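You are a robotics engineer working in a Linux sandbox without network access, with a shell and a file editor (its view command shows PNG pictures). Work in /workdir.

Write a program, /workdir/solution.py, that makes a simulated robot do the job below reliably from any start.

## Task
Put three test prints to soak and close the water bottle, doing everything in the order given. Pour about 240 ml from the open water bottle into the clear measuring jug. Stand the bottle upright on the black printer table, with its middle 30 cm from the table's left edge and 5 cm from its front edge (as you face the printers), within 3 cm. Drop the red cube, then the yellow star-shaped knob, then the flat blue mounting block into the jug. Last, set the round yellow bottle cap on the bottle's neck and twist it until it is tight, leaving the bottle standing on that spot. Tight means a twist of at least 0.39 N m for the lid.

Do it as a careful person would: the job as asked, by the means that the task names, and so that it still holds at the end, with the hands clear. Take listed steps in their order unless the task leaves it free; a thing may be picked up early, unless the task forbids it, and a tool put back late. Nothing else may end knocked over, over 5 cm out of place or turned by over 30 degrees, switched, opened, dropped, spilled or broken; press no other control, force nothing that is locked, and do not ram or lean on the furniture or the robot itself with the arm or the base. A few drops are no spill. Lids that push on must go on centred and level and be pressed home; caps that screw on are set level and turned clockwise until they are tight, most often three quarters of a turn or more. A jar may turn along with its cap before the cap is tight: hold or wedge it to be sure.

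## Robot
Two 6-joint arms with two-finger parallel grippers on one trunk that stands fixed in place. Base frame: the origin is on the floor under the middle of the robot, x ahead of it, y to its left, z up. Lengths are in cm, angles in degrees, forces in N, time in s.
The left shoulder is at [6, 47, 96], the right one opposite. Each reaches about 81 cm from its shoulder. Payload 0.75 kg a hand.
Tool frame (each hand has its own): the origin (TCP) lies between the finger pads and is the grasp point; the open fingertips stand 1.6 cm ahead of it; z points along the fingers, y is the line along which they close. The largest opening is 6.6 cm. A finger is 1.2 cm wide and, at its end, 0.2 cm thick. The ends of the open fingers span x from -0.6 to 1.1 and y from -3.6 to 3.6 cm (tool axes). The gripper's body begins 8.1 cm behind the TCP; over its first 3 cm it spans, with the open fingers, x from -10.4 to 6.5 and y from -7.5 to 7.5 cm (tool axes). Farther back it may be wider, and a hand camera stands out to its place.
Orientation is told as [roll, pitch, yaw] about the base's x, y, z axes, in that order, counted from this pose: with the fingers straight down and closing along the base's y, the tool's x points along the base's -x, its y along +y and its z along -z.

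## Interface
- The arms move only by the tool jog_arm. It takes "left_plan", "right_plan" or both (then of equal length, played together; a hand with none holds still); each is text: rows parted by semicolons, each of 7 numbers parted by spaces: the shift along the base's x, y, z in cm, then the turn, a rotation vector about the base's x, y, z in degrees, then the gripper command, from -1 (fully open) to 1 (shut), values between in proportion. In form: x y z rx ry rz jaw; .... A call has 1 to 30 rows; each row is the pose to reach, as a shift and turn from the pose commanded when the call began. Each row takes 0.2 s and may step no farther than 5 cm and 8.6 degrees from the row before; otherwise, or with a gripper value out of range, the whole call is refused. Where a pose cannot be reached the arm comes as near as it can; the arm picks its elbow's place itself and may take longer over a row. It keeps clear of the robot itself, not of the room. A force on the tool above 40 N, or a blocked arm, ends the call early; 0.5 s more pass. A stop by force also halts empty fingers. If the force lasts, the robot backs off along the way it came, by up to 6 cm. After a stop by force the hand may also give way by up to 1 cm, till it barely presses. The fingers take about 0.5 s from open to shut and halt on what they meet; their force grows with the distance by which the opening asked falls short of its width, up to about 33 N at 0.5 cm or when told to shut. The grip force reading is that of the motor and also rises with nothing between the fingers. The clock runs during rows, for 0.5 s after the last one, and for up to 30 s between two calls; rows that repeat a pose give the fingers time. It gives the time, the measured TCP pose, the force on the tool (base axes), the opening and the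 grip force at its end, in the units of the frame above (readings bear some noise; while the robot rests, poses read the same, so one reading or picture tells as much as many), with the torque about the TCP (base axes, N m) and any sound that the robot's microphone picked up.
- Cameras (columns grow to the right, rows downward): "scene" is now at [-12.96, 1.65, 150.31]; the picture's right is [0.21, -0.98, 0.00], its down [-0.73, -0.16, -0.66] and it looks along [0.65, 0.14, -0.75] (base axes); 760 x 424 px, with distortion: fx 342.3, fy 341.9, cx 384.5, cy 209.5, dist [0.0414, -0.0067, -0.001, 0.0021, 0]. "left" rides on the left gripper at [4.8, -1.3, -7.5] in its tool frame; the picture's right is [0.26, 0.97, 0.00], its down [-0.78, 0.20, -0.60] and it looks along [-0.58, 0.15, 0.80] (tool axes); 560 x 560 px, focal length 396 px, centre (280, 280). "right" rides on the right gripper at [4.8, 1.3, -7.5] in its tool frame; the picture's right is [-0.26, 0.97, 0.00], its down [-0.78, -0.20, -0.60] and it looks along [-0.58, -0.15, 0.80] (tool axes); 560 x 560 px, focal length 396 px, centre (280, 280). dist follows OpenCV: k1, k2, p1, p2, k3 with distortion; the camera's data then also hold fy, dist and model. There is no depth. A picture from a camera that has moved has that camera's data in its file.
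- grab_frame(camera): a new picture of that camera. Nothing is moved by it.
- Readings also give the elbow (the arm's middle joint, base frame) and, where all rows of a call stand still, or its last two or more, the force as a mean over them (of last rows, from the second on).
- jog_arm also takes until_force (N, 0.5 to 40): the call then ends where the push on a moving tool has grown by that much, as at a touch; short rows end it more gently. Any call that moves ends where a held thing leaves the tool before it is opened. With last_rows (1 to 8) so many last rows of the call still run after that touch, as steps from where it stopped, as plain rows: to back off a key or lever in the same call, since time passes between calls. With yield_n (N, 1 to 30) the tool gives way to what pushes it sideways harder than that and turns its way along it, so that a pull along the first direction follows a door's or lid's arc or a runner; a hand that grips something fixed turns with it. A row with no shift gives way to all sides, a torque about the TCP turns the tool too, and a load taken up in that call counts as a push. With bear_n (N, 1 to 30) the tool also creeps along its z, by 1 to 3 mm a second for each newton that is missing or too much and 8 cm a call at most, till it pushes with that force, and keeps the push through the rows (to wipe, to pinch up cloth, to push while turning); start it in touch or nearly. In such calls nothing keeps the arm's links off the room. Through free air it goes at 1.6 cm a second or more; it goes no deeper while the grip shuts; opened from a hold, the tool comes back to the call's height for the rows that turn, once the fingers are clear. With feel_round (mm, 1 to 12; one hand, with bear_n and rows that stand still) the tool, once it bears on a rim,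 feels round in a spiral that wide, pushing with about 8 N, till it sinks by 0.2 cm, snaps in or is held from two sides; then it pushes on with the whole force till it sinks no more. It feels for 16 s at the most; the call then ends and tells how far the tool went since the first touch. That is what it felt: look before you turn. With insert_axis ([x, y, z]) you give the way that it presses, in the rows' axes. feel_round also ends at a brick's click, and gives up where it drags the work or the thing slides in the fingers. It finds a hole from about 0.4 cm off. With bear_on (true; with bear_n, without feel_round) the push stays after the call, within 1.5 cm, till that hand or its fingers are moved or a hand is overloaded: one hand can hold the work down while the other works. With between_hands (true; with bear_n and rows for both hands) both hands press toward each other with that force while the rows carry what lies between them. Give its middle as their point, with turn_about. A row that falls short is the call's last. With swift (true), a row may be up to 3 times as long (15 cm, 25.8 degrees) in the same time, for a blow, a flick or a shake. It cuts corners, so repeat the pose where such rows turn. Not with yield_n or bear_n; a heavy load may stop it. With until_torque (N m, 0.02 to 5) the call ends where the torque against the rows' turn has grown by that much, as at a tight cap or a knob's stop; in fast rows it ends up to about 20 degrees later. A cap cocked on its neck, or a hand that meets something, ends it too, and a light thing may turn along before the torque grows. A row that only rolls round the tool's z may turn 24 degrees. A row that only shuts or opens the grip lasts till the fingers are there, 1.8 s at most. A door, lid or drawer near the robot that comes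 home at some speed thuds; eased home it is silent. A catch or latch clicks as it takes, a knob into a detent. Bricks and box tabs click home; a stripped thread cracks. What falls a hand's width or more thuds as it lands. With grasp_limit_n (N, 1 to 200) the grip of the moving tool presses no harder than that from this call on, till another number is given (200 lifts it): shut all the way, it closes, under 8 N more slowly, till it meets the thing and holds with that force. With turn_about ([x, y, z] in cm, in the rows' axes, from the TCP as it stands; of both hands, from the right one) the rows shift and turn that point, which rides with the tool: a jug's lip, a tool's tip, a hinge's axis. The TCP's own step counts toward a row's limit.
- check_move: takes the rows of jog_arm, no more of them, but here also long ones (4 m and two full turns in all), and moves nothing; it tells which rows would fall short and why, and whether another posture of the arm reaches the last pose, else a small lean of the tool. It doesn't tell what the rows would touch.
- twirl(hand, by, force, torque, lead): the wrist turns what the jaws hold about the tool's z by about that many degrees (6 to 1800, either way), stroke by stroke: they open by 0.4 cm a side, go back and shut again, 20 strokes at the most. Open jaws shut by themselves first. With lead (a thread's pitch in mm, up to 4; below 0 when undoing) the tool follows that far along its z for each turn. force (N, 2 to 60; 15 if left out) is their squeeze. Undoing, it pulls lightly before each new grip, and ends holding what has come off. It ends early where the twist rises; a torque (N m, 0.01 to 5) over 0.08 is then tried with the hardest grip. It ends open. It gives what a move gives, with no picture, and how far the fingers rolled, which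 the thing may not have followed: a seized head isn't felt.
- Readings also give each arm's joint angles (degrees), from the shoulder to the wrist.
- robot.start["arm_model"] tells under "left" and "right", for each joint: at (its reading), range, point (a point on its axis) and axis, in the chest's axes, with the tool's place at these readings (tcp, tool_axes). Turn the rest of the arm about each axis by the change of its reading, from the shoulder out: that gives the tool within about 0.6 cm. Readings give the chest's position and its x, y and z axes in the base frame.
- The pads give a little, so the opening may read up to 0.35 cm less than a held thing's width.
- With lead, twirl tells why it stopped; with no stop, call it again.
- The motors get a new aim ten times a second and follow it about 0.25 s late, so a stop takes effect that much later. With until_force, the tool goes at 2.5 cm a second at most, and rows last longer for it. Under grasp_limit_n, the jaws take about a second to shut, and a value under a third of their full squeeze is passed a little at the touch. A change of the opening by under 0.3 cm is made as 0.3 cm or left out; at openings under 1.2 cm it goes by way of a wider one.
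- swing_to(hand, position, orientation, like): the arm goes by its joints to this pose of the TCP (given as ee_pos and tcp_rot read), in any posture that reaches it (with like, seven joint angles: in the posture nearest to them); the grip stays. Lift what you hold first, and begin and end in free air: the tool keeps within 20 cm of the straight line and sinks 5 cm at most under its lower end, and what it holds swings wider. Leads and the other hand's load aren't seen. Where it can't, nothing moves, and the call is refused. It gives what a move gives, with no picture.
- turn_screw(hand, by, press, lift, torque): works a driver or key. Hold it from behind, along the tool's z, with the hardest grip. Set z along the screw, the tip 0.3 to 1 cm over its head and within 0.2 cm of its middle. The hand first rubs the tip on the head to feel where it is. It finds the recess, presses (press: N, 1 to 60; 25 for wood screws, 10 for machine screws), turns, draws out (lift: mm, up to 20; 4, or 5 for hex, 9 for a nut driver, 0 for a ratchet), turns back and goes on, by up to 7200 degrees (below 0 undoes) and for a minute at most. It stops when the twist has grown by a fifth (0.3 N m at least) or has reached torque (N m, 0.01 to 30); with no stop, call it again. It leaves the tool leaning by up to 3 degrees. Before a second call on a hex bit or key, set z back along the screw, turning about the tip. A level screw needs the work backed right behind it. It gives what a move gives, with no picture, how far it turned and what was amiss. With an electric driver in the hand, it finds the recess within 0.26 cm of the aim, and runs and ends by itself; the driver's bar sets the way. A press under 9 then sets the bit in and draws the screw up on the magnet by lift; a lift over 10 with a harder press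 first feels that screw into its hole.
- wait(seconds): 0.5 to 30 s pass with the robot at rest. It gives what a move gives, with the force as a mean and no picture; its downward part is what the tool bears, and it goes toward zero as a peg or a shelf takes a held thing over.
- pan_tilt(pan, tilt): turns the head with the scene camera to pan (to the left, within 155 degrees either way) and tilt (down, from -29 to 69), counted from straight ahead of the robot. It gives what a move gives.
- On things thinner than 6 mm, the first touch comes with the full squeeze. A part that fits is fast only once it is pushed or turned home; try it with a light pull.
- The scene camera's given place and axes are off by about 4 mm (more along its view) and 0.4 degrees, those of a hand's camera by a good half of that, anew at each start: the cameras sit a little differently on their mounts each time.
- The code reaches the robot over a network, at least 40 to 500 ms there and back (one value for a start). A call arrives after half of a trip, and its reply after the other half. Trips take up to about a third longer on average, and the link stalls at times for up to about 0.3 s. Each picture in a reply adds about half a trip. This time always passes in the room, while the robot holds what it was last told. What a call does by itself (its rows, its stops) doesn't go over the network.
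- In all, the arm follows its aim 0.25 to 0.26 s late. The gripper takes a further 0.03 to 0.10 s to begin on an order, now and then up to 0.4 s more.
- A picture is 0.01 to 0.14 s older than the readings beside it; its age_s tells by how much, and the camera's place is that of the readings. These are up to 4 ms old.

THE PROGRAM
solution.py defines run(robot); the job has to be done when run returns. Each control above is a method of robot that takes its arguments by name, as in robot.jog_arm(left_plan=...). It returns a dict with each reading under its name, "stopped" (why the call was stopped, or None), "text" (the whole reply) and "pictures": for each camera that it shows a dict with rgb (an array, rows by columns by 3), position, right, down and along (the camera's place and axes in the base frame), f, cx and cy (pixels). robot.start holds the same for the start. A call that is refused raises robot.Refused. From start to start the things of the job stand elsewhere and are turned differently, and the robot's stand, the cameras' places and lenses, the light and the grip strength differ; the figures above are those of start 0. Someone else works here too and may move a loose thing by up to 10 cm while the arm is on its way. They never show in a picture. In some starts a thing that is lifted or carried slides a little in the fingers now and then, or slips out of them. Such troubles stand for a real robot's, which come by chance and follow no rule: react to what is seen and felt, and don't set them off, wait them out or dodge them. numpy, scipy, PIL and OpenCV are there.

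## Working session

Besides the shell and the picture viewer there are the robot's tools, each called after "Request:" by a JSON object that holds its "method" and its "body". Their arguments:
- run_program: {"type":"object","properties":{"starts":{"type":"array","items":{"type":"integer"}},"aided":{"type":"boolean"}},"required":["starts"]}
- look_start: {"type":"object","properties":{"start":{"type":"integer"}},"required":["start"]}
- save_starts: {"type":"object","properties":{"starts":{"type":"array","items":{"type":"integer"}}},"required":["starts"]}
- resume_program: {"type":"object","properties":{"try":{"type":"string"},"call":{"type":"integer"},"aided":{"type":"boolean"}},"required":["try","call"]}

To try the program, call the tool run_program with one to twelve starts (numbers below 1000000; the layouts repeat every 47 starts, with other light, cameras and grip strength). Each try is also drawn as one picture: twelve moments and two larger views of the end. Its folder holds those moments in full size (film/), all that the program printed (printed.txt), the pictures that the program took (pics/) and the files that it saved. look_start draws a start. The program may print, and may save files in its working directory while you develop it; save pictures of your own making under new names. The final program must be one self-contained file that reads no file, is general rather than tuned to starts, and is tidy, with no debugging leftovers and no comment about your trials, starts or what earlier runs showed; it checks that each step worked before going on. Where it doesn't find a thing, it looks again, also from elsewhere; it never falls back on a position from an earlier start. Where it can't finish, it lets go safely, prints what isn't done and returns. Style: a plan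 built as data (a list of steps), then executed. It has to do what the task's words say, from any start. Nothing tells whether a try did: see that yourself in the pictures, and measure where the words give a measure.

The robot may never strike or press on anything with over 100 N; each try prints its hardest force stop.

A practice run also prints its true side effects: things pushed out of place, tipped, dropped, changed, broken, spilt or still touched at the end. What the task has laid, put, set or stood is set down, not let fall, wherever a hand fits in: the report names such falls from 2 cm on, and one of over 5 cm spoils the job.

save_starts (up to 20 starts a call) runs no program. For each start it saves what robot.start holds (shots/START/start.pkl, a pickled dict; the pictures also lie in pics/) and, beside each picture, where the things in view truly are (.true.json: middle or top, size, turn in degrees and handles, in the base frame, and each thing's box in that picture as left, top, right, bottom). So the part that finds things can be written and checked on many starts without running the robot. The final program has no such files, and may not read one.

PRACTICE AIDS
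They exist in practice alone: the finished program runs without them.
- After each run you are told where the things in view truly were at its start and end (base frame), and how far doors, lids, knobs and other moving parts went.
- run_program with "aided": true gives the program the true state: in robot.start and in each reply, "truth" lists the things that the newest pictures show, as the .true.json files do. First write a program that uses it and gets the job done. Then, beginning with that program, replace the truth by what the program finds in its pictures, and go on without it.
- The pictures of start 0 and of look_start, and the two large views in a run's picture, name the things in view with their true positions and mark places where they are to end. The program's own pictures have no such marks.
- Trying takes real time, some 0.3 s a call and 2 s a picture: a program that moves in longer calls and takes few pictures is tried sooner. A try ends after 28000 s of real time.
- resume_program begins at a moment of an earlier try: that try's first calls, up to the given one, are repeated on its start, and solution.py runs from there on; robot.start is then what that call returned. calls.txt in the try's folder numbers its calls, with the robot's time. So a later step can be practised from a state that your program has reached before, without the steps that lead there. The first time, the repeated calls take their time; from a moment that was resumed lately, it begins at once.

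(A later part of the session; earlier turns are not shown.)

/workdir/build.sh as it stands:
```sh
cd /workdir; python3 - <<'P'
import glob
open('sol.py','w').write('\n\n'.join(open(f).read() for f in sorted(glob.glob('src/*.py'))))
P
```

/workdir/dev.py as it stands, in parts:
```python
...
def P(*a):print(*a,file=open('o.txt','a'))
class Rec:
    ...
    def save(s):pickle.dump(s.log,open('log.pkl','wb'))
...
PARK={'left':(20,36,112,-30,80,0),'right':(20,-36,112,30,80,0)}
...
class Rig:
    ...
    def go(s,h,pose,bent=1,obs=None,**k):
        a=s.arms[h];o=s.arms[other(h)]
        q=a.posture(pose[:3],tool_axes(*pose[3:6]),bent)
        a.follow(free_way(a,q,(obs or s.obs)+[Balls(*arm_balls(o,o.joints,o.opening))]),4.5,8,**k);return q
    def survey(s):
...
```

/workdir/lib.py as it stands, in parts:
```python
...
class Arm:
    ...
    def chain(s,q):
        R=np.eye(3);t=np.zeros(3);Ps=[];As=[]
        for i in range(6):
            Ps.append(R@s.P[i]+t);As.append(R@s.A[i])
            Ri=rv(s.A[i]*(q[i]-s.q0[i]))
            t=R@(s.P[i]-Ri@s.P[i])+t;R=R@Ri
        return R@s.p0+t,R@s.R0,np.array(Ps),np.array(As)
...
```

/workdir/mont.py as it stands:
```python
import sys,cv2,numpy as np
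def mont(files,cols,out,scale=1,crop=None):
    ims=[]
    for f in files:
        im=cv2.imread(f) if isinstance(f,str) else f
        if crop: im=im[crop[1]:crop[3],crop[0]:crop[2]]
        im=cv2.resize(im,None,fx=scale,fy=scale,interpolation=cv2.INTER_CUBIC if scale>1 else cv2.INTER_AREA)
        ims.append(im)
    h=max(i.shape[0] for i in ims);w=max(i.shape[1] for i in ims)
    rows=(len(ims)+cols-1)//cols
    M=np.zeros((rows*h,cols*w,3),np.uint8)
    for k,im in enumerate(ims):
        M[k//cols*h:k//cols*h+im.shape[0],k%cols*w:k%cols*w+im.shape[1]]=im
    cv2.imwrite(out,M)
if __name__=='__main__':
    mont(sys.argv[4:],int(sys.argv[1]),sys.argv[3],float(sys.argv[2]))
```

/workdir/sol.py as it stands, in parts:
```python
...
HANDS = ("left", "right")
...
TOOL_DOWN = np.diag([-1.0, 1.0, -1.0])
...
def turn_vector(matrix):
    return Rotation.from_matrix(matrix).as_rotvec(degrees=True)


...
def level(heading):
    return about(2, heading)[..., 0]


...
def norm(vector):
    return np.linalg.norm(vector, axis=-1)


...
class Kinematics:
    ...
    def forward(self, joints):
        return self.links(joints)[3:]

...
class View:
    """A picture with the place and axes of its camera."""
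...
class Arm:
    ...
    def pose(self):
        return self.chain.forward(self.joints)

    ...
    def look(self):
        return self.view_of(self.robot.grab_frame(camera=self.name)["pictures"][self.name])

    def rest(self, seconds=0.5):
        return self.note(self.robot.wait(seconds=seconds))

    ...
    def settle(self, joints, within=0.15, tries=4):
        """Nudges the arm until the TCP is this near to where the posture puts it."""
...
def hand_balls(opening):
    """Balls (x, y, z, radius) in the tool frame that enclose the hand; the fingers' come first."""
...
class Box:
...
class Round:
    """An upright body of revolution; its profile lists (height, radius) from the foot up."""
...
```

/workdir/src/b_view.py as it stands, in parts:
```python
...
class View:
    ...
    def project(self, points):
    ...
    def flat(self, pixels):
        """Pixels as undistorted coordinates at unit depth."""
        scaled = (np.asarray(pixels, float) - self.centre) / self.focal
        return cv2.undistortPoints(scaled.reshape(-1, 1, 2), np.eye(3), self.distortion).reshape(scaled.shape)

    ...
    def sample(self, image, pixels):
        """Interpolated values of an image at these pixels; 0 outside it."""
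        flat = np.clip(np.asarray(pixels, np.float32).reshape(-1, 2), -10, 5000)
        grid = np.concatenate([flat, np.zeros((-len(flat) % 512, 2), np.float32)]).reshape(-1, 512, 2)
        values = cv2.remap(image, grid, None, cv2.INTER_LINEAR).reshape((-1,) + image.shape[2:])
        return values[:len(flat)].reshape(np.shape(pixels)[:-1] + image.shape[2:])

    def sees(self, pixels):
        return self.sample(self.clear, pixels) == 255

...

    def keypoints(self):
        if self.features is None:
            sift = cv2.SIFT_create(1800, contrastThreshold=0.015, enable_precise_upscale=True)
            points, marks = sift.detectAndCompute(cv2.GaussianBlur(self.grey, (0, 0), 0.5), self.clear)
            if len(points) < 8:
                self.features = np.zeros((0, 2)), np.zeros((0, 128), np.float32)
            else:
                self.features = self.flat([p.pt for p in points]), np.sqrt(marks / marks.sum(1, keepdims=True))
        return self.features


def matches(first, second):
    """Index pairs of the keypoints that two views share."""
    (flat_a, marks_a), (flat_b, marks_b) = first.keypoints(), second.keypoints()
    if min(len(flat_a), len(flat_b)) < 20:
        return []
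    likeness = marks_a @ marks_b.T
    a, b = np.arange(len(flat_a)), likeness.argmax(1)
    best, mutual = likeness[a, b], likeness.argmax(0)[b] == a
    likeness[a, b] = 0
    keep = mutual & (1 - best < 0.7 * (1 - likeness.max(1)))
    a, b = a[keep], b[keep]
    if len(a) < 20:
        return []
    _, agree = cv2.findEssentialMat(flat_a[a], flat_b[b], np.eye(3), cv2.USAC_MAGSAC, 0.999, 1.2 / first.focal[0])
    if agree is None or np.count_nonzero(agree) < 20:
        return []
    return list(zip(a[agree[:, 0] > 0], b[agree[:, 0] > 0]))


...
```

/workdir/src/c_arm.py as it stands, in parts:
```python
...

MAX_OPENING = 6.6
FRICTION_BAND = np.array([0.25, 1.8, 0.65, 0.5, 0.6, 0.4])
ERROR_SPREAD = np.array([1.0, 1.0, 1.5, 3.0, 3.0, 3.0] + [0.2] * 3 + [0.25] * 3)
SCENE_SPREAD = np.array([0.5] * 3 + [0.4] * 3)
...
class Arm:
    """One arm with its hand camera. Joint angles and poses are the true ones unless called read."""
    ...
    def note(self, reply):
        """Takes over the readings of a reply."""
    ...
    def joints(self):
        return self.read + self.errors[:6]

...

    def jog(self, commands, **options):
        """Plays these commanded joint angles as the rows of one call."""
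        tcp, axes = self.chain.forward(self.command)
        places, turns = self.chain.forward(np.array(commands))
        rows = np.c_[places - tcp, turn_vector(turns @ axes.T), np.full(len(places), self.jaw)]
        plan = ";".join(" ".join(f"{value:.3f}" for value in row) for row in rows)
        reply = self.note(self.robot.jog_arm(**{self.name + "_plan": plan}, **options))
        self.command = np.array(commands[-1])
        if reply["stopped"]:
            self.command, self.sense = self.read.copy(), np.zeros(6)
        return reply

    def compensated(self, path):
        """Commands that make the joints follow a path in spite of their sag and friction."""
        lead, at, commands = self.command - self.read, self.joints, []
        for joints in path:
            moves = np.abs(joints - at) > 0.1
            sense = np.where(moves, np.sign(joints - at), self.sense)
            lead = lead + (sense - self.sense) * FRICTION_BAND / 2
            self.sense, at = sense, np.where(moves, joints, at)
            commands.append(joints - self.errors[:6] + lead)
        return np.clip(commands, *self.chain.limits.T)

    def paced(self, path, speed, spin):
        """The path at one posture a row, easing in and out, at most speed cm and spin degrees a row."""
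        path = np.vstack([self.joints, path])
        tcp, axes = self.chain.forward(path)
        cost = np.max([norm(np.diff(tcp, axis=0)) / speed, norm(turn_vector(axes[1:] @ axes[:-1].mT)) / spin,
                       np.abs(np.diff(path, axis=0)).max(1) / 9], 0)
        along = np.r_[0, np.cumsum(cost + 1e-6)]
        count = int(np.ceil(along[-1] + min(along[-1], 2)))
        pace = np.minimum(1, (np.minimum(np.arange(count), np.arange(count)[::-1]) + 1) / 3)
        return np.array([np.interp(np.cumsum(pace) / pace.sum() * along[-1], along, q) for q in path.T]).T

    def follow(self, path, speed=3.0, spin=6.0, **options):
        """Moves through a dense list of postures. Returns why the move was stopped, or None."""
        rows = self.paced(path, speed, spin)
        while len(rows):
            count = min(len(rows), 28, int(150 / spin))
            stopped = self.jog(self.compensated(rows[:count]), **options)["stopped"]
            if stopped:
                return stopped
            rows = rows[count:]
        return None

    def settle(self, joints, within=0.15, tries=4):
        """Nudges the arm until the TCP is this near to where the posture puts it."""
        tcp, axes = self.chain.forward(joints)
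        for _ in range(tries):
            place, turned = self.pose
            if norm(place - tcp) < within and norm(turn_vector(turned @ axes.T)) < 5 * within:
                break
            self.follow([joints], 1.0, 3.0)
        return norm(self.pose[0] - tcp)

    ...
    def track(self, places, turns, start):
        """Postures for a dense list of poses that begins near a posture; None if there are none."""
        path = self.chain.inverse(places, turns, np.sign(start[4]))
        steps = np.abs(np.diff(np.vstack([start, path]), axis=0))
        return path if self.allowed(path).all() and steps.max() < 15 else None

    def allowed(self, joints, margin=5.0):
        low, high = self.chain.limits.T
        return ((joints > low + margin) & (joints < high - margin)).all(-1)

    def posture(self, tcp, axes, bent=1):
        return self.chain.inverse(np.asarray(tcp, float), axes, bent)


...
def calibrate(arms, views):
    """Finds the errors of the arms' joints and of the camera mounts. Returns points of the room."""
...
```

Request:
{"method": "run_program", "body": {"starts": [2], "aided": true}}

```text
start 2: the program crashed; ended at 120 s after 62 calls; force stops 0; side effects: none; picture: runs/008_start2/film.png
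truly, at the start (base frame, cm): water bottle middle [43.4, -3.1, 86.6], turned 163.0 degrees; measuring jug middle [37.0, 14.5, 83.2], turned -7.0 degrees; printer table top [40.0, 3.0, 76.0], turned -90.0 degrees; printed cube middle [32.6, 3.4, 77.5], turned 98.0 degrees; printed knob middle [44.0, -11.0, 77.3], turned -90.0 degrees; printed mount middle [44.0, -18.0, 77.0], turned -90.0 degrees; lid middle [33.0, -4.0, 76.6], turned -90.0 degrees; belt tension knob middle [48.7, 1.0, 81.6], turned to 150.0 degrees (shut 0.0, open 180.0); printed bracket middle [35.1, -18.8, 77.0], turned 2.0 degrees; blue mount brass insert middle [44.0, -18.0, 78.3], slid to -0.0 (shut 0.0, open 0.6); printed fan cover middle [39.3, -26.3, 77.3], turned -85.0 degrees; data cable middle [51.8, 2.2, 78.5]; filament scrap middle [47.7, -19.1, 76.2], turned -70.0 degrees
truly, at the end (base frame, cm): water bottle middle [43.4, -3.1, 86.6], turned 163.0 degrees; measuring jug middle [37.0, 14.5, 83.2], turned -7.0 degrees; printer table top [40.0, 3.0, 76.0], turned -90.0 degrees; printed cube middle [32.6, 3.4, 77.5], turned 98.0 degrees; printed knob middle [44.0, -11.0, 77.3], turned -90.0 degrees; printed mount middle [44.0, -18.0, 77.0], turned -90.0 degrees; lid middle [33.0, -4.0, 76.6], turned -90.0 degrees; printed bracket middle [35.1, -18.8, 77.0], turned 2.0 degrees; printed fan cover middle [39.3, -26.3, 77.3], turned -85.0 degrees; belt tension knob middle [48.7, 1.0, 81.6], turned to 150.0 degrees (shut 0.0, open 180.0)
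truly, parts that move: belt tension knob turns from 0 (shut) to 180 (open) degrees: 150 at the start, 150 to 150 on the way, 150 at the end; blue mount brass insert slides from 0 (shut) to 6 (open) mm: -0 at the start, -0 to -0 on the way, -0 at the end; large printer print key slides from 0 (shut) to 2 (open) mm: -0 at the start, -0 to -0 on the way, -0 at the end; camera light button slides from 0 (shut) to 2 (open) mm: -0 at the start, -0 to -0 on the way, -0 at the end; small printer park key slides from 0 (shut) to 2 (open) mm: -0 at the start, -0 to -0 on the way, -0 at the end; small printer heat key slides from 0 (shut) to 2 (open) mm: -0 at the start, -0 to -0 on the way, -0 at the end; small printer print key slides from 0 (shut) to 2 (open) mm: -0 at the start, -0 to -0 on the way, -0 at the end
Traceback (most recent call last):
  File "solution.py", line 9, in run
    P('pre',Rt.pose[0]-Rt.chain.forward(q)[0],Rt.joints-q);Rt.settle(q,.05,1)
                                                           ~~~~~~~~~^^^^^^^^^
  File "/workdir/sol.py", line 412, in settle
    self.follow([joints], 1.0, 3.0)
    ~~~~~~~~~~~^^^^^^^^^^^^^^^^^^^^
  File "/workdir/sol.py", line 399, in follow
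    stopped = self.jog(self.compensated(rows[:count]), **options)["stopped"]
              ~~~~~~~~^^^^^^^^^^^^^^^^^^^^^^^^^^^^^^^^^^^^^^^^^^^
  File "/workdir/sol.py", line 366, in jog
    reply = self.note(self.robot.jog_arm(**{self.name + "_plan": plan}, **options))
                      ~~~~~~~~~~~~~~~~~~^^^^^^^^^^^^^^^^^^^^^^^^^^^^^^^^^^^^^^^^^^
  File "/workdir/dev.py", line 10, in f
    r=getattr(s._r,n)(**k);s.log.append((n,k,r))
Refused: row 5 steps farther than a row can; nothing moved
```

```bash
cd /workdir; cat runs/008_start2/o.txt; tail -4 runs/008_start2/calls.txt; python3 -c "
from mont import *
import glob
d='runs/008_start2/pics/'
l=sorted(glob.glob(d+'*left.png'))[1:];r=sorted(glob.glob(d+'*right.png'))[1:]
mont(l+r,4,'v/b.png',.65)"
```

```text
calib 6.960335731506348 [-0.83 -0.28 -0.37  2.53  1.6  -2.7   0.25  0.12 -0.3   0.1  -0.14 -0.  ] [ 0.59 -0.23  0.24 -1.37 -0.01 -4.24 -0.41  0.05  0.24  0.17  0.16 -0.05] [ 0.23 -0.11 -0.07  0.01 -0.1  -0.19] [ 41.  59. 127. 271. 145. 223. 268. 157. 190. 145. 202. 239. 262. 167. 127. 150. 204.] 492 t 54.1
pre [-0.32 -2.88 -1.09] [ -3.14  -5.74  -1.94  25.05  22.09 -24.6 ]
pre [-0.59 -2.66 -0.97] [ -2.55  -5.73  -1.86  29.24  21.43 -28.74]
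pre [-12.51  -2.96  -3.92] [ -5.71  -6.51   4.9   78.22  59.27 -81.45]
58 104.8 s jog_arm
59 115.5 s jog_arm
60 116.8 s jog_arm
61 119.1 s jog_arm
```

View /workdir/v/b.png

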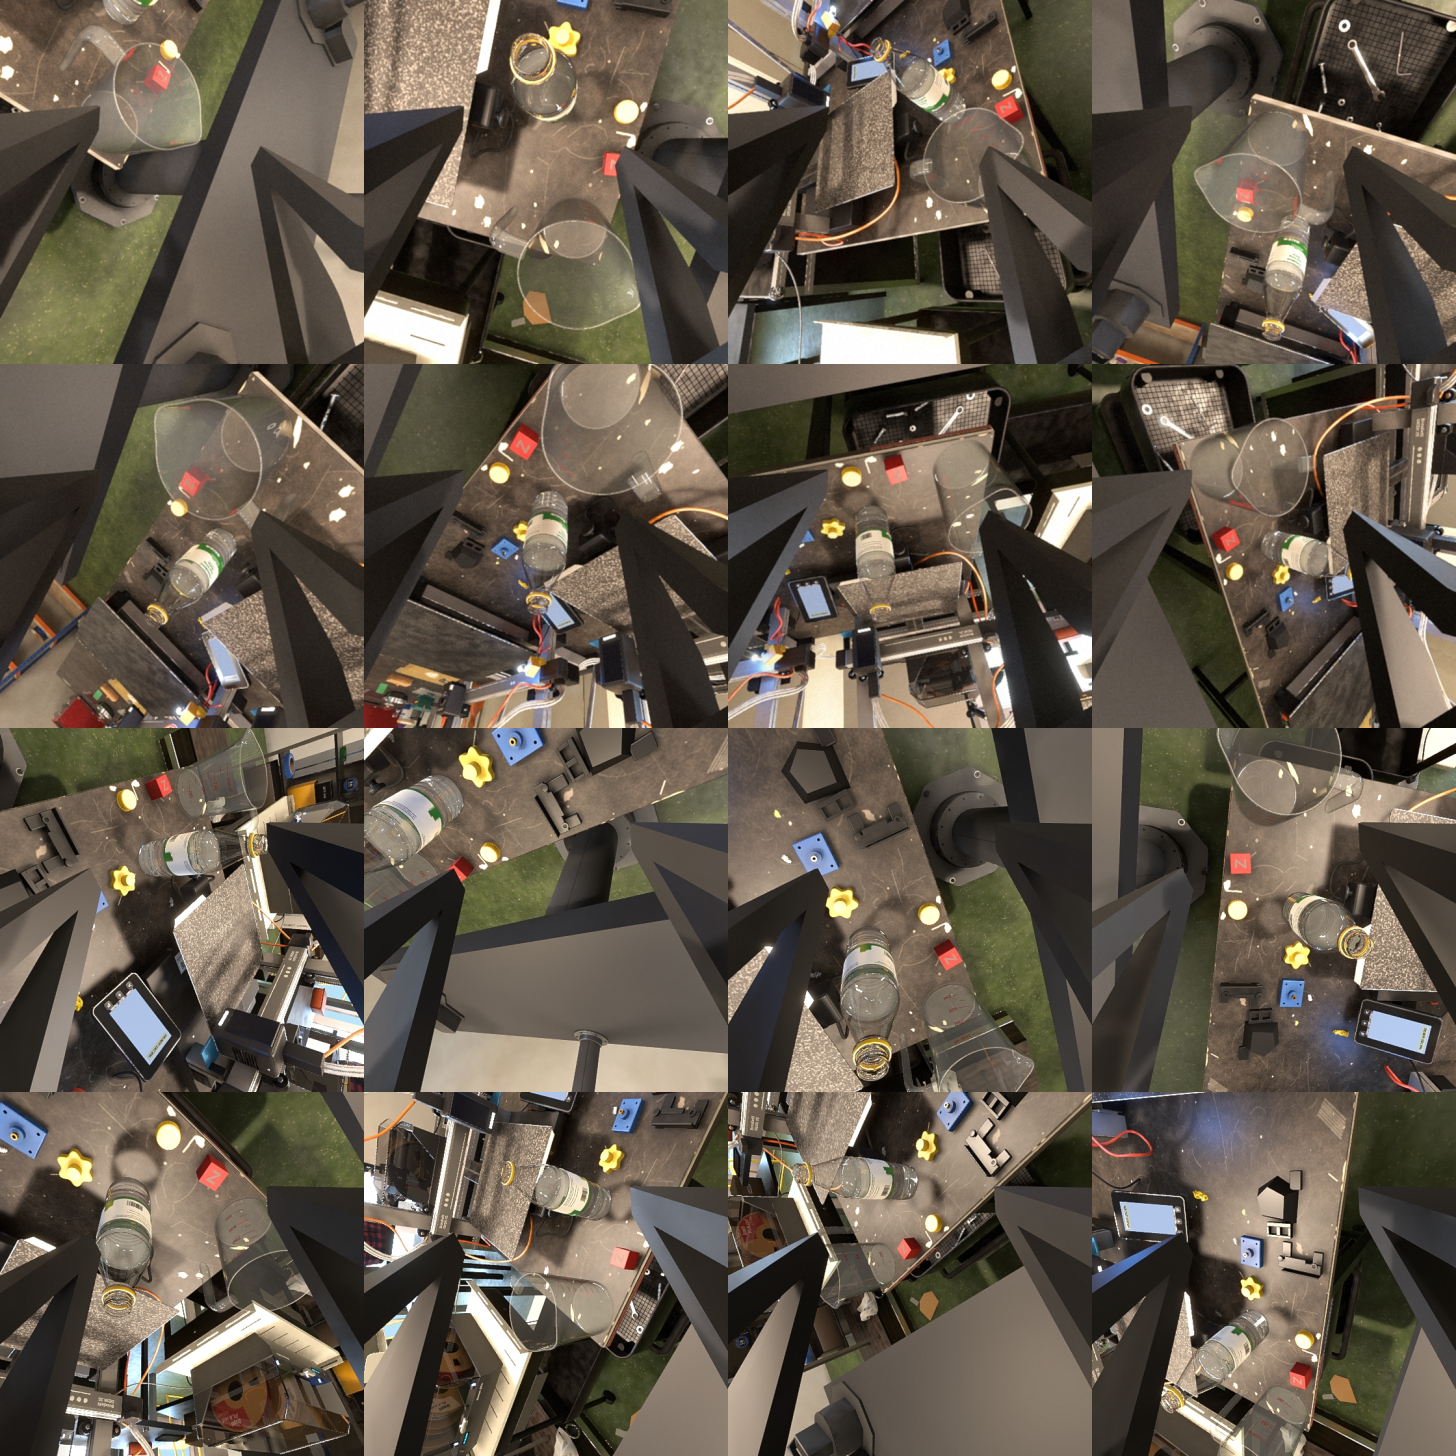

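```bash
cd /workdir; python3 - <<'E'
s=open('src/c_arm.py').read()
s=s.replace('''        self.command = np.array(commands[-1])
        if reply["stopped"]:
            self.command, self.sense = self.read.copy(), np.zeros(6)
        return reply
''','''        self.command = np.array(commands[-1])
        if reply["stopped"] or np.abs(self.command - self.read).max() > 8:
            self.command, self.sense = self.read.copy(), np.zeros(6)
        return reply

    def swing(self, joints):
        """Goes to a posture by the joints, which also takes the wrist through its straight position."""
        command = self.compensated([joints])[0]
        tcp, axes = self.chain.forward(command)
        angles = Rotation.from_matrix(axes @ TOOL_DOWN.T).as_euler("xyz", degrees=True)
        reply = self.note(self.robot.swing_to(hand=self.name, position=tcp.tolist(), orientation=angles.tolist(),
                                              like=np.insert(command, 2, 0).tolist()))
        self.command = self.read.copy() if reply["stopped"] else command
        return reply["stopped"]
''')
s=s.replace('''        rows = self.paced(path, speed, spin)
''','''        straight = np.flatnonzero(np.abs(np.array(path)[:-1, 4]) < STRAIGHT_WRIST)
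        if len(straight):
            first = straight[0]
            last = first + np.count_nonzero(straight - np.arange(len(straight)) == first)
            return ((first and self.follow(path[:first], speed, spin)) or self.swing(path[last])
                    or (self.follow(path[last + 1:], speed, spin, **options) if last + 1 < len(path) else None))
        rows = self.paced(path, speed, spin)
''')
s=s.replace("MAX_OPENING = 6.6\n","MAX_OPENING = 6.6\nSTRAIGHT_WRIST = 14.0\n")
s=s.replace("return path if self.allowed(path).all() and steps.max() < 15 else None","return path if self.workable(path).all() and steps.max() < 15 else None")
s=s.replace('''    def posture(self''','''    def workable(self, joints, margin=5.0):
        return self.allowed(joints, margin) & (np.abs(joints[..., 4]) > STRAIGHT_WRIST + margin / 2)

    def posture(self''')
s=s.replace("lead, at, commands = self.command - self.read, self.joints, []","lead, at, commands = np.clip(self.command - self.read, -5, 5), self.joints, []")
open('src/c_arm.py','w').write(s)
s=open('src/b_view.py').read()
a=s.index("    def keypoints(self):");b=s.index("def matches(")
s=s[:a]+'''    def keypoints(self):
        """SIFT points found in the picture as redrawn from straight above, where level surfaces look alike."""
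        if self.features is None:
            def ground(cells):
                return np.concatenate([cells * 0.1 + [20, -45], np.full(cells.shape[:-1] + (1,), 80.0)], -1)

            pixels = self.project(ground(np.stack(np.meshgrid(np.arange(620), np.arange(760)), -1)))
            above = self.sample(cv2.GaussianBlur(self.grey, (0, 0), 0.6), pixels)
            usable = cv2.erode(self.sees(pixels).astype(np.uint8), np.ones((9, 9)))
            sift = cv2.SIFT_create(2500, contrastThreshold=0.01, enable_precise_upscale=True)
            spots = {(p.pt, p.size, p.octave) for p in sift.detect(above, usable)}
            points, marks = sift.compute(above, [cv2.KeyPoint(*pt, size, 0, 0, octave) for pt, size, octave in sorted(spots)])
            self.features = np.zeros((0, 2)), np.zeros((0, 128), np.float32)
            if len(points) > 8:
                self.features = (self.flat(self.project(ground(np.array([p.pt for p in points])))),
                                 np.sqrt(marks / np.maximum(marks.sum(1, keepdims=True), 1)))
        return self.features


'''+s[b:]
open('src/b_view.py','w').write(s)
E
sh build.sh; cat > recal.py <<'E'
from dev import *
import sys,time
def load(run,redo=False):
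    views,e,pts,mounts=pickle.load(open(run+'/cal.pkl','rb'))
    class R: start=pickle.load(open('shots/0/start.pkl','rb'))
    arms={h:Arm(R,h) for h in HANDS}
    for i,h in enumerate(HANDS):arms[h].mount=mounts[h];arms[h].errors=e[12*i:12*i+12]
    if redo:
        for v in views:
            v.features=None;v.place,v.axes=v.told
        t=time.time();e,pts,sup=calibrate(arms,views);print(round(time.time()-t,1),e[:12],e[12:24],e[24:],sup,len(pts))
    return views,arms,pts
def plane(X):
    g=(X[:,0]>25)&(X[:,0]<55)&(X[:,1]>-40)&(X[:,1]<25)&(abs(X[:,2]-76)<1.5)
    Q=X[g];w=np.ones(len(Q))
    for i in range(20):
        A=np.c_[Q[:,0]-40,Q[:,1],np.ones(len(Q))];c=np.linalg.lstsq(A*w[:,None],Q[:,2]*w,rcond=None)[0];r=A@c-Q[:,2];w=1/(1+(r/.1)**2)
    print('plane',len(Q),np.degrees(c[:2]),round(c[2],3),round(np.median(abs(r)),3))
if __name__=='__main__':
  for run in sys.argv[1:]:
    plane(load(run)[2]);plane(load(run,True)[2])
E
python3 recal.py runs/008_start2
```

```text
plane 375 [0.15 0.13] 76.108 0.03
6.8 [-0.9  -0.21 -0.42  2.56  1.64 -2.66  0.27  0.07 -0.35  0.04 -0.16  0.  ] [ 0.62 -0.26  0.25 -1.38 -0.03 -4.3  -0.44  0.03  0.29  0.18  0.19 -0.05] [ 0.2  -0.01 -0.38  0.11 -0.09 -0.27] [160. 197. 536. 771. 442. 589. 677. 372. 594. 687. 287. 446. 559. 433. 664. 691. 482.] 1713
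plane 614 [0.19 0.15] 76.118 0.03
```

```bash
cd /workdir; cat > solution.py <<'E'
import sys,os
sys.path.insert(0,'/workdir')
from dev import *
def run(robot):
    G=Rig(robot);G.survey();R=G.R;L,Rt=G.arms['left'],G.arms['right']
    V=[];T=[]
    q=G.go('right',(28,-6,108,50,0,0),-1)
    for k in range(3):
        P('pre',Rt.pose[0]-Rt.chain.forward(q)[0],Rt.joints-q);Rt.settle(q,.05,1)
    for k in range(4):
        Rt.rest();P('wait',Rt.pose[0]-Rt.chain.forward(q)[0],Rt.joints-q)
    if 'start2' in os.getcwd():
     for lp,rolls in(((30,14,112,-85,45,0),(0,60,130,-90)),((24,10,113,-90,55,0),(-90,-30,60))):
      G.go('left',lp)
      for roll in rolls:
        q=G.go('right',(28,-6,108,50,0,roll),-1);P('pre',Rt.pose[0]-Rt.chain.forward(q)[0],Rt.joints-q)
        P(Rt.settle(q));Rt.rest()
        V.append((L.look(),Rt.pose,Rt.opening,Rt.joints));V.append((View('scene',R.grab_frame(camera='scene')['pictures']['scene']),Rt.pose,Rt.opening,Rt.joints))
     G.go('left',PARK['left'])
    tr={t['name']:t for t in G.R.start['truth']};b=np.array(tr['water bottle']['centre']);o=np.array(tr['printer table']['top'])-[10,-17,0]
    obs=[Box((0,-200,-76),(100,0,3),o),Box((20,-34,0),(100,-5,10),o),Box((36,-200,0),(100,0,100),o),Box((0,-200,0),(100,-57,10),o),Box((-50,-100,0),(19,100,88)),Round(b*[1,1,0]+[0,0,76],[(0,3.2),(21.3,3.2)]),Round(np.array(tr['measuring jug']['centre'])*[1,1,0]+[0,0,76],[(0,9),(14.5,9)])]
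    for h,p,bent in(('right',(*(b[:2]-12*level(45)[:2]),92,45,3,100),-1),('right',(*(b[:2]-12*level(45)[:2]),92,45,3,140),-1),('right',(o[0]+10,o[1]-42,86,20,90,0),1),('right',(o[0]+4,o[1]-30,103,20,90,0),1),('right',PARK['right'],1),('left',(o[0]+4,o[1]-24,104,-40,3,-140),-1),('left',PARK['left'],1)):
        a=G.arms[h];q=G.go(h,p,bent,obs);P('pre',a.pose[0]-a.chain.forward(q)[0],a.joints-q,a.settle(q));a.rest();T.append(a.look())
    pickle.dump((V,T),open('V.pkl','wb'))
    R.save()
E
```

```text
(no output)
```

Request:
{"method": "run_program", "body": {"starts": [2,4,13], "aided": true}}

```text
start 2: the program ran to its end; ended at 234 s after 142 calls; force stops 0; side effects: none; picture: runs/009_start2/film.png
truly, at the start (base frame, cm): water bottle middle [43.4, -3.1, 86.6], turned 163.0 degrees; measuring jug middle [37.0, 14.5, 83.2], turned -7.0 degrees; printer table top [40.0, 3.0, 76.0], turned -90.0 degrees; printed cube middle [32.6, 3.4, 77.5], turned 98.0 degrees; printed knob middle [44.0, -11.0, 77.3], turned -90.0 degrees; printed mount middle [44.0, -18.0, 77.0], turned -90.0 degrees; lid middle [33.0, -4.0, 76.6], turned -90.0 degrees; belt tension knob middle [48.7, 1.0, 81.6], turned to 150.0 degrees (shut 0.0, open 180.0); printed bracket middle [35.1, -18.8, 77.0], turned 2.0 degrees; blue mount brass insert middle [44.0, -18.0, 78.3], slid to -0.0 (shut 0.0, open 0.6); printed fan cover middle [39.3, -26.3, 77.3], turned -85.0 degrees; data cable middle [51.8, 2.2, 78.5]; filament scrap middle [47.7, -19.1, 76.2], turned -70.0 degrees
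truly, at the end (base frame, cm): water bottle middle [43.4, -3.1, 86.6], turned 163.0 degrees; measuring jug middle [37.0, 14.5, 83.2], turned -7.0 degrees; printer table top [40.0, 3.0, 76.0], turned -90.0 degrees; printed cube middle [32.6, 3.4, 77.5], turned 98.0 degrees; printed knob middle [44.0, -11.0, 77.3], turned -90.0 degrees; printed mount middle [44.0, -18.0, 77.0], turned -90.0 degrees; large printer print key middle [32.9, -46.0, 81.1], slid to -0.0 (shut 0.0, open 0.2); large printer heat key middle [32.9, -48.3, 81.1], slid to -0.0 (shut 0.0, open 0.2); large printer park key middle [32.9, -50.5, 81.1], slid to -0.0 (shut 0.0, open 0.2); printed fan cover middle [39.3, -26.3, 77.3], turned -85.0 degrees; printed bracket middle [35.1, -18.8, 77.0], turned 2.0 degrees
truly, parts that move: belt tension knob turns from 0 (shut) to 180 (open) degrees: 150 at the start, 150 to 150 on the way, 150 at the end; blue mount brass insert slides from 0 (shut) to 6 (open) mm: -0 at the start, -0 to -0 on the way, -0 at the end; large printer print key slides from 0 (shut) to 2 (open) mm: -0 at the start, -0 to -0 on the way, -0 at the end; camera light button slides from 0 (shut) to 2 (open) mm: -0 at the start, -0 to -0 on the way, -0 at the end; small printer park key slides from 0 (shut) to 2 (open) mm: -0 at the start, -0 to -0 on the way, -0 at the end; small printer heat key slides from 0 (shut) to 2 (open) mm: -0 at the start, -0 to -0 on the way, -0 at the end; small printer print key slides from 0 (shut) to 2 (open) mm: -0 at the start, -0 to -0 on the way, -0 at the end; large printer heat key slides from 0 (shut) to 2 (open) mm: -0 at the start, -0 to -0 on the way, -0 at the end

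start 4: the program crashed; ended at 65 s after 43 calls; force stops 0; side effects: none; picture: runs/009_start4/film.png
truly, at the start (base frame, cm): water bottle middle [39.1, 1.2, 86.6], turned 7.0 degrees; measuring jug middle [32.6, 20.4, 83.2], turned 170.0 degrees; printer table top [35.0, 8.0, 76.0], turned -90.0 degrees; printed cube middle [33.0, 10.4, 77.5], turned -123.0 degrees; printed knob middle [39.0, -6.0, 77.3], turned -90.0 degrees; printed mount middle [39.0, -13.0, 77.0], turned -90.0 degrees; belt tension knob middle [43.7, 6.0, 81.6], turned to 150.0 degrees (shut 0.0, open 180.0); printed bracket middle [30.1, -13.8, 77.0], turned 2.0 degrees; blue mount brass insert middle [39.0, -13.0, 78.3], slid to -0.0 (shut 0.0, open 0.6); lid middle [28.0, 1.0, 76.6], turned -90.0 degrees; printed fan cover middle [34.3, -21.3, 77.3], turned -85.0 degrees; data cable middle [46.8, 7.2, 78.5]; filament scrap middle [42.7, -14.1, 76.2], turned -70.0 degrees; filament tube middle [68.8, 13.5, 109.6]; filament tube middle [69.0, 13.6, 109.9]; filament tube middle [69.1, 13.4, 109.3]
truly, at the end (base frame, cm): water bottle middle [39.1, 1.2, 86.6], turned 7.0 degrees; measuring jug middle [32.6, 20.4, 83.2], turned 170.0 degrees; printer table top [35.0, 8.0, 76.0], turned -90.0 degrees; printed cube middle [33.0, 10.4, 77.5], turned -123.0 degrees; printed knob middle [39.0, -6.0, 77.3], turned -90.0 degrees; printed mount middle [39.0, -13.0, 77.0], turned -90.0 degrees; belt tension knob middle [43.7, 6.0, 81.6], turned to 150.0 degrees (shut 0.0, open 180.0); lid middle [28.0, 1.0, 76.6], turned -90.0 degrees; blue mount brass insert middle [39.0, -13.0, 78.3], slid to -0.0 (shut 0.0, open 0.6); data cable middle [46.8, 7.2, 78.5];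 printed bracket middle [30.1, -13.8, 77.0], turned 2.0 degrees; small build plate middle [58.9, 5.2, 85.4], turned -90.0 degrees; filament scrap middle [42.7, -14.1, 76.2], turned -70.0 degrees; small printer print key middle [52.5, -14.7, 79.6], slid to -0.0 (shut 0.0, open 0.2); printed fan cover middle [34.3, -21.3, 77.3], turned -85.0 degrees; small printer heat key middle [52.4, -16.8, 79.6], slid to -0.0 (shut 0.0, open 0.2)
truly, parts that move: belt tension knob turns from 0 (shut) to 180 (open) degrees: 150 at the start, 150 to 150 on the way, 150 at the end; blue mount brass insert slides from 0 (shut) to 6 (open) mm: -0 at the start, -0 to -0 on the way, -0 at the end; small printer print key slides from 0 (shut) to 2 (open) mm: -0 at the start, -0 to -0 on the way, -0 at the end; small printer heat key slides from 0 (shut) to 2 (open) mm: -0 at the start, -0 to -0 on the way, -0 at the end; small printer park key slides from 0 (shut) to 2 (open) mm: -0 at the start, -0 to -0 on the way, -0 at the end; large printer print key slides from 0 (shut) to 2 (open) mm: -0 at the start, -0 to -0 on the way, -0 at the end; small printer gantry slides from -16 (shut) to 200 (open) mm: -0 at the start, -0 to -0 on the way, -0 at the end; small printer head slides from -220 (shut) to 0 (open) mm: -0 at the start, -0 to -0 on the way, -0 at the end
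Traceback (most recent call last):
  File "solution.py", line 5, in run
    G=Rig(robot);G.survey();R=G.R;L,Rt=G.arms['left'],G.arms['right']
                 ~~~~~~~~^^
  File "/workdir/dev.py", line 35, in survey
    s.go(h,p);s.arms[h].rest();s.views.append(s.arms[h].look())
    ~~~~^^^^^
  File "/workdir/dev.py", line 26, in go
    a.follow(free_way(a,q,(obs or s.obs)+[Balls(*arm_balls(o,o.joints,o.opening))]),4.5,8,**k);return q
    ~~~~~~~~^^^^^^^^^^^^^^^^^^^^^^^^^^^^^^^^^^^^^^^^^^^^^^^^^^^^^^^^^^^^^^^^^^^^^^^^^^^^^^^^^^
  File "/workdir/sol.py", line 424, in follow
    stopped = self.jog(self.compensated(rows[:count]), **options)["stopped"]
              ~~~~~~~~^^^^^^^^^^^^^^^^^^^^^^^^^^^^^^^^^^^^^^^^^^^
  File "/workdir/sol.py", line 375, in jog
    reply = self.note(self.robot.jog_arm(**{self.name + "_plan": plan}, **options))
                      ~~~~~~~~~~~~~~~~~~^^^^^^^^^^^^^^^^^^^^^^^^^^^^^^^^^^^^^^^^^^
  File "/workdir/dev.py", line 10, in f
    r=getattr(s._r,n)(**k);s.log.append((n,k,r))
Refused: row 1 steps farther than a row can; nothing moved

start 13: the program crashed; ended at 67 s after 43 calls; force stops 0; side effects: none; picture: runs/009_start13/film.png
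truly, at the start (base frame, cm): water bottle middle [49.6, 1.3, 86.6], turned -87.0 degrees; measuring jug middle [41.2, 12.5, 83.2], turned 4.0 degrees; printer table top [45.0, 3.0, 76.0], turned -90.0 degrees; printed cube middle [41.0, 2.5, 77.5], turned -90.0 degrees; printed knob middle [49.8, -10.0, 77.3], turned 28.0 degrees; printed mount middle [49.0, -18.0, 77.0], turned -90.0 degrees; lid middle [38.0, -4.0, 76.6], turned -90.0 degrees; printed bracket middle [40.1, -18.8, 77.0], turned 2.0 degrees; blue mount brass insert middle [49.0, -18.0, 78.3], slid to -0.0 (shut 0.0, open 0.6); printed fan cover middle [44.3, -26.3, 77.3], turned -85.0 degrees; filament scrap middle [52.7, -19.1, 76.2], turned -70.0 degrees
truly, at the end (base frame, cm): water bottle middle [49.6, 1.3, 86.6], turned -87.0 degrees; measuring jug middle [41.2, 12.5, 83.2], turned 4.0 degrees; printer table top [45.0, 3.0, 76.0], turned -90.0 degrees; printed cube middle [41.0, 2.5, 77.5], turned -90.0 degrees; printed knob middle [49.8, -10.0, 77.3], turned 28.0 degrees; printed mount middle [49.0, -18.0, 77.0], turned -90.0 degrees; lid middle [38.0, -4.0, 76.6], turned -90.0 degrees; printed bracket middle [40.1, -18.8, 77.0], turned 2.0 degrees; data cable middle [56.8, 2.2, 78.5]; blue mount brass insert middle [49.0, -18.0, 78.3], slid to -0.0 (shut 0.0, open 0.6); filament scrap middle [52.7, -19.1, 76.2], turned -70.0 degrees; printed fan cover middle [44.3, -26.3, 77.3], turned -85.0 degrees; small build plate middle [68.9, 0.2, 85.4], turned -90.0 degrees
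truly, parts that move: blue mount brass insert slides from 0 (shut) to 6 (open) mm: -0 at the start, -0 to -0 on the way, -0 at the end; large printer print key slides from 0 (shut) to 2 (open) mm: -0 at the start, -0 to -0 on the way, -0 at the end; belt tension knob turns from 0 (shut) to 180 (open) degrees: 150 at the start, 150 to 150 on the way, 150 at the end; small printer park key slides from 0 (shut) to 2 (open) mm: -0 at the start, -0 to -0 on the way, -0 at the end; camera light button slides from 0 (shut) to 2 (open) mm: -0 at the start, -0 to -0 on the way, -0 at the end; small printer heat key slides from 0 (shut) to 2 (open) mm: -0 at the start, -0 to -0 on the way, -0 at the end; small printer print key slides from 0 (shut) to 2 (open) mm: -0 at the start, -0 to -0 on the way, -0 at the end; small printer head slides from -220 (shut) to 0 (open) mm: -0 at the start, -0 to -0 on the way, -0 at the end
Traceback (most recent call last):
  File "solution.py", line 5, in run
    G=Rig(robot);G.survey();R=G.R;L,Rt=G.arms['left'],G.arms['right']
                 ~~~~~~~~^^
  File "/workdir/dev.py", line 35, in survey
    s.go(h,p);s.arms[h].rest();s.views.append(s.arms[h].look())
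    ~~~~^^^^^
  File "/workdir/dev.py", line 26, in go
    a.follow(free_way(a,q,(obs or s.obs)+[Balls(*arm_balls(o,o.joints,o.opening))]),4.5,8,**k);return q
    ~~~~~~~~^^^^^^^^^^^^^^^^^^^^^^^^^^^^^^^^^^^^^^^^^^^^^^^^^^^^^^^^^^^^^^^^^^^^^^^^^^^^^^^^^^
  File "/workdir/sol.py", line 424, in follow
    stopped = self.jog(self.compensated(rows[:count]), **options)["stopped"]
              ~~~~~~~~^^^^^^^^^^^^^^^^^^^^^^^^^^^^^^^^^^^^^^^^^^^
  File "/workdir/sol.py", line 375, in jog
    reply = self.note(self.robot.jog_arm(**{self.name + "_plan": plan}, **options))
                      ~~~~~~~~~~~~~~~~~~^^^^^^^^^^^^^^^^^^^^^^^^^^^^^^^^^^^^^^^^^^
  File "/workdir/dev.py", line 10, in f
    r=getattr(s._r,n)(**k);s.log.append((n,k,r))
Refused: row 1 steps farther than a row can; nothing moved
```

```bash
cd /workdir; python3 - <<'E'
s=open('src/c_arm.py').read()
a=s.index("    def jog(self");b=s.index("    def swing(")
s=s[:a]+'''    def jog(self, commands, **options):
        """Plays these commanded joint angles as rows, in as few calls as it takes."""
        commands = np.vstack([self.command, commands])
        parts = np.ceil(self.row_cost(commands, 4.6, 8.2) + 1e-9).astype(int)
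        commands = np.vstack([np.linspace(a, b, n + 1)[1:] for a, b, n in zip(commands, commands[1:], parts)])
        while True:
            tcp, axes = self.chain.forward(self.command)
            count = min(30, np.searchsorted(np.cumsum(self.row_cost(np.vstack([self.command, commands]), 99, 170)), 1))
            places, turns = self.chain.forward(commands[:count])
            rows = np.c_[places - tcp, turn_vector(turns @ axes.T), np.full(count, self.jaw)]
            plan = ";".join(" ".join(f"{value:.3f}" for value in row) for row in rows)
            reply = self.note(self.robot.jog_arm(**{self.name + "_plan": plan}, **options))
            self.command, commands = commands[count - 1], commands[count:]
            if np.abs(self.command - self.read).max() > 10 and not reply["stopped"]:
                reply["stopped"] = "the arm fell short"
            if reply["stopped"]:
                self.command, self.sense = self.read.copy(), np.zeros(6)
            if reply["stopped"] or not len(commands):
                return reply["stopped"]

    def row_cost(self, path, speed, spin):
        """How many rows each step of a path takes at speed cm and spin degrees a row."""
        tcp, axes = self.chain.forward(path)
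        return np.maximum(norm(np.diff(tcp, axis=0)) / speed, norm(turn_vector(axes[1:] @ axes[:-1].mT)) / spin)

'''+s[b:]
a=s.index("        tcp, axes = self.chain.forward(path)\n        cost = np.max(");b=s.index("        along = np.r_[0")
s=s[:a]+"        cost = np.maximum(self.row_cost(path, speed, spin), np.abs(np.diff(path, axis=0)).max(1) / 9)\n"+s[b:]
a=s.index("        rows = self.paced(path, speed, spin)\n");b=s.index("    def settle(")
s=s[:a]+"        return self.jog(self.compensated(self.paced(path, speed, spin)), **options)\n\n"+s[b:]
open('src/c_arm.py','w').write(s)
E
sed -i 's/,4.5,8,\*\*k)/,4,7,**k)/' dev.py; sh build.sh; cat runs/009_start2/o.txt | cut -c1-150
cat > t5.py <<'E'
from dev import *
from mont import mont
V,T=pickle.load(open('runs/009_start2/V.pkl','rb'))
ims=[]
for v,(p,A),op,q in V[::2]:
    im=v.rgb[...,::-1].copy();im=(255*(im/255)**.6).astype(np.uint8);S=2
    im=cv2.resize(im,None,fx=S,fy=S,interpolation=cv2.INTER_CUBIC)
    for x,y,z,r in hand_balls(op):
        c=p+A@[x,y,z];uv=(v.project(c)+.5)*S;d=(c-v.place)@v.axes[:,2]
        cv2.circle(im,tuple(uv.astype(int)),int(r/d*396*S),(0,255,0),1)
    c=(v.project(p+A@[-2,0,-7])*S).astype(int);c=np.clip(c,280,1120-280)
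    ims.append(im[c[1]-280:c[1]+280,c[0]-280:c[0]+280])
mont(ims[:6],3,'v/b.png',1)
E
python3 t5.py
```

```text
calib 6.353079795837402 [-0.91 -0.18 -0.42  2.55  1.64 -2.67  0.27  0.08 -0.37  0.06 -0.15  0.  ] [ 0.63 -0.24  0.22 -1.36 -0.05 -4.3  -0.45  0.02  0.
pre [-0.05  0.08  0.02] [-0.35  0.12  0.16 -1.92 -0.18  1.51]
pre [-0.09  0.   -0.2 ] [ 0.27  0.1   0.1   0.61 -0.06 -0.33]
pre [-0.12  0.13  0.08] [ 0.08  0.   -0.13 -0.35  0.16  0.09]
wait [ 0.2  -0.24  0.17] [-0.25 -0.28  0.15  0.16 -0.24  0.33]
wait [ 0.18 -0.24  0.17] [-0.28 -0.3   0.19 -0.04 -0.22  0.48]
wait [ 0.18 -0.26  0.17] [-0.23 -0.31  0.21  0.16 -0.3   0.35]
wait [ 0.18 -0.27  0.18] [-0.3  -0.35  0.25 -0.09 -0.24  0.52]
pre [-0.11  0.16 -0.17] [ 0.36  0.29 -0.18  0.64  0.01 -0.79]
0.12380194645067409
pre [ 0.15 -0.11  0.1 ] [ 0.02 -0.11 -0.12  0.92 -0.05 -0.47]
0.1021187312230972
pre [-0.08  0.07  0.  ] [ 0.09  0.05 -0.04 -0.12  0.   -0.51]
0.10650873434909543
pre [-0.05  0.04  0.02] [ 0.01  0.05  0.02 -0.35 -0.13  0.38]
0.06829742482046415
pre [-0.06 -0.05 -0.04] [ 0.1  -0.13  0.12  0.25  0.1  -0.59]
0.08775804938754878
pre [-0.02  0.06  0.08] [-0.07  0.06 -0.03 -0.57 -0.17  0.53]
0.09805836784216583
pre [ 0.23 -0.08  0.06] [-0.16 -0.02 -0.21  0.67  0.13 -0.18]
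0.1304553034584527
pre [-0.14  0.15  0.13] [ 0.4  -0.29 -0.07  0.4   0.36  0.02] 0.06872141865314092
pre [ 0.09 -0.07 -0.  ] [-0.17  0.04  0.   -0.08 -0.08 -0.46] 0.11166819802172415
pre [-0.06  0.11  0.22] [ 0.03 -0.31  0.01  0.33  0.11 -0.28] 0.12535896603998148
pre [ 0.16 -0.11 -0.29] [-0.18  0.6  -0.37 -0.12  0.52 -0.46] 0.14867959377629952
pre [-0.36 -0.29  0.36] [ 0.27 -1.44  0.13 -0.21  0.1  -0.13] 0.23450254419657277
pre [-0.06 -0.07 -0.02] [ 0.12  0.07 -0.14  0.31  0.02 -0.28] 0.0892786240504885
pre [-0.31 -0.12  0.43] [ 0.77 -0.92 -0.24  0.16 -0.14  0.88] 0.23629804306295332
```

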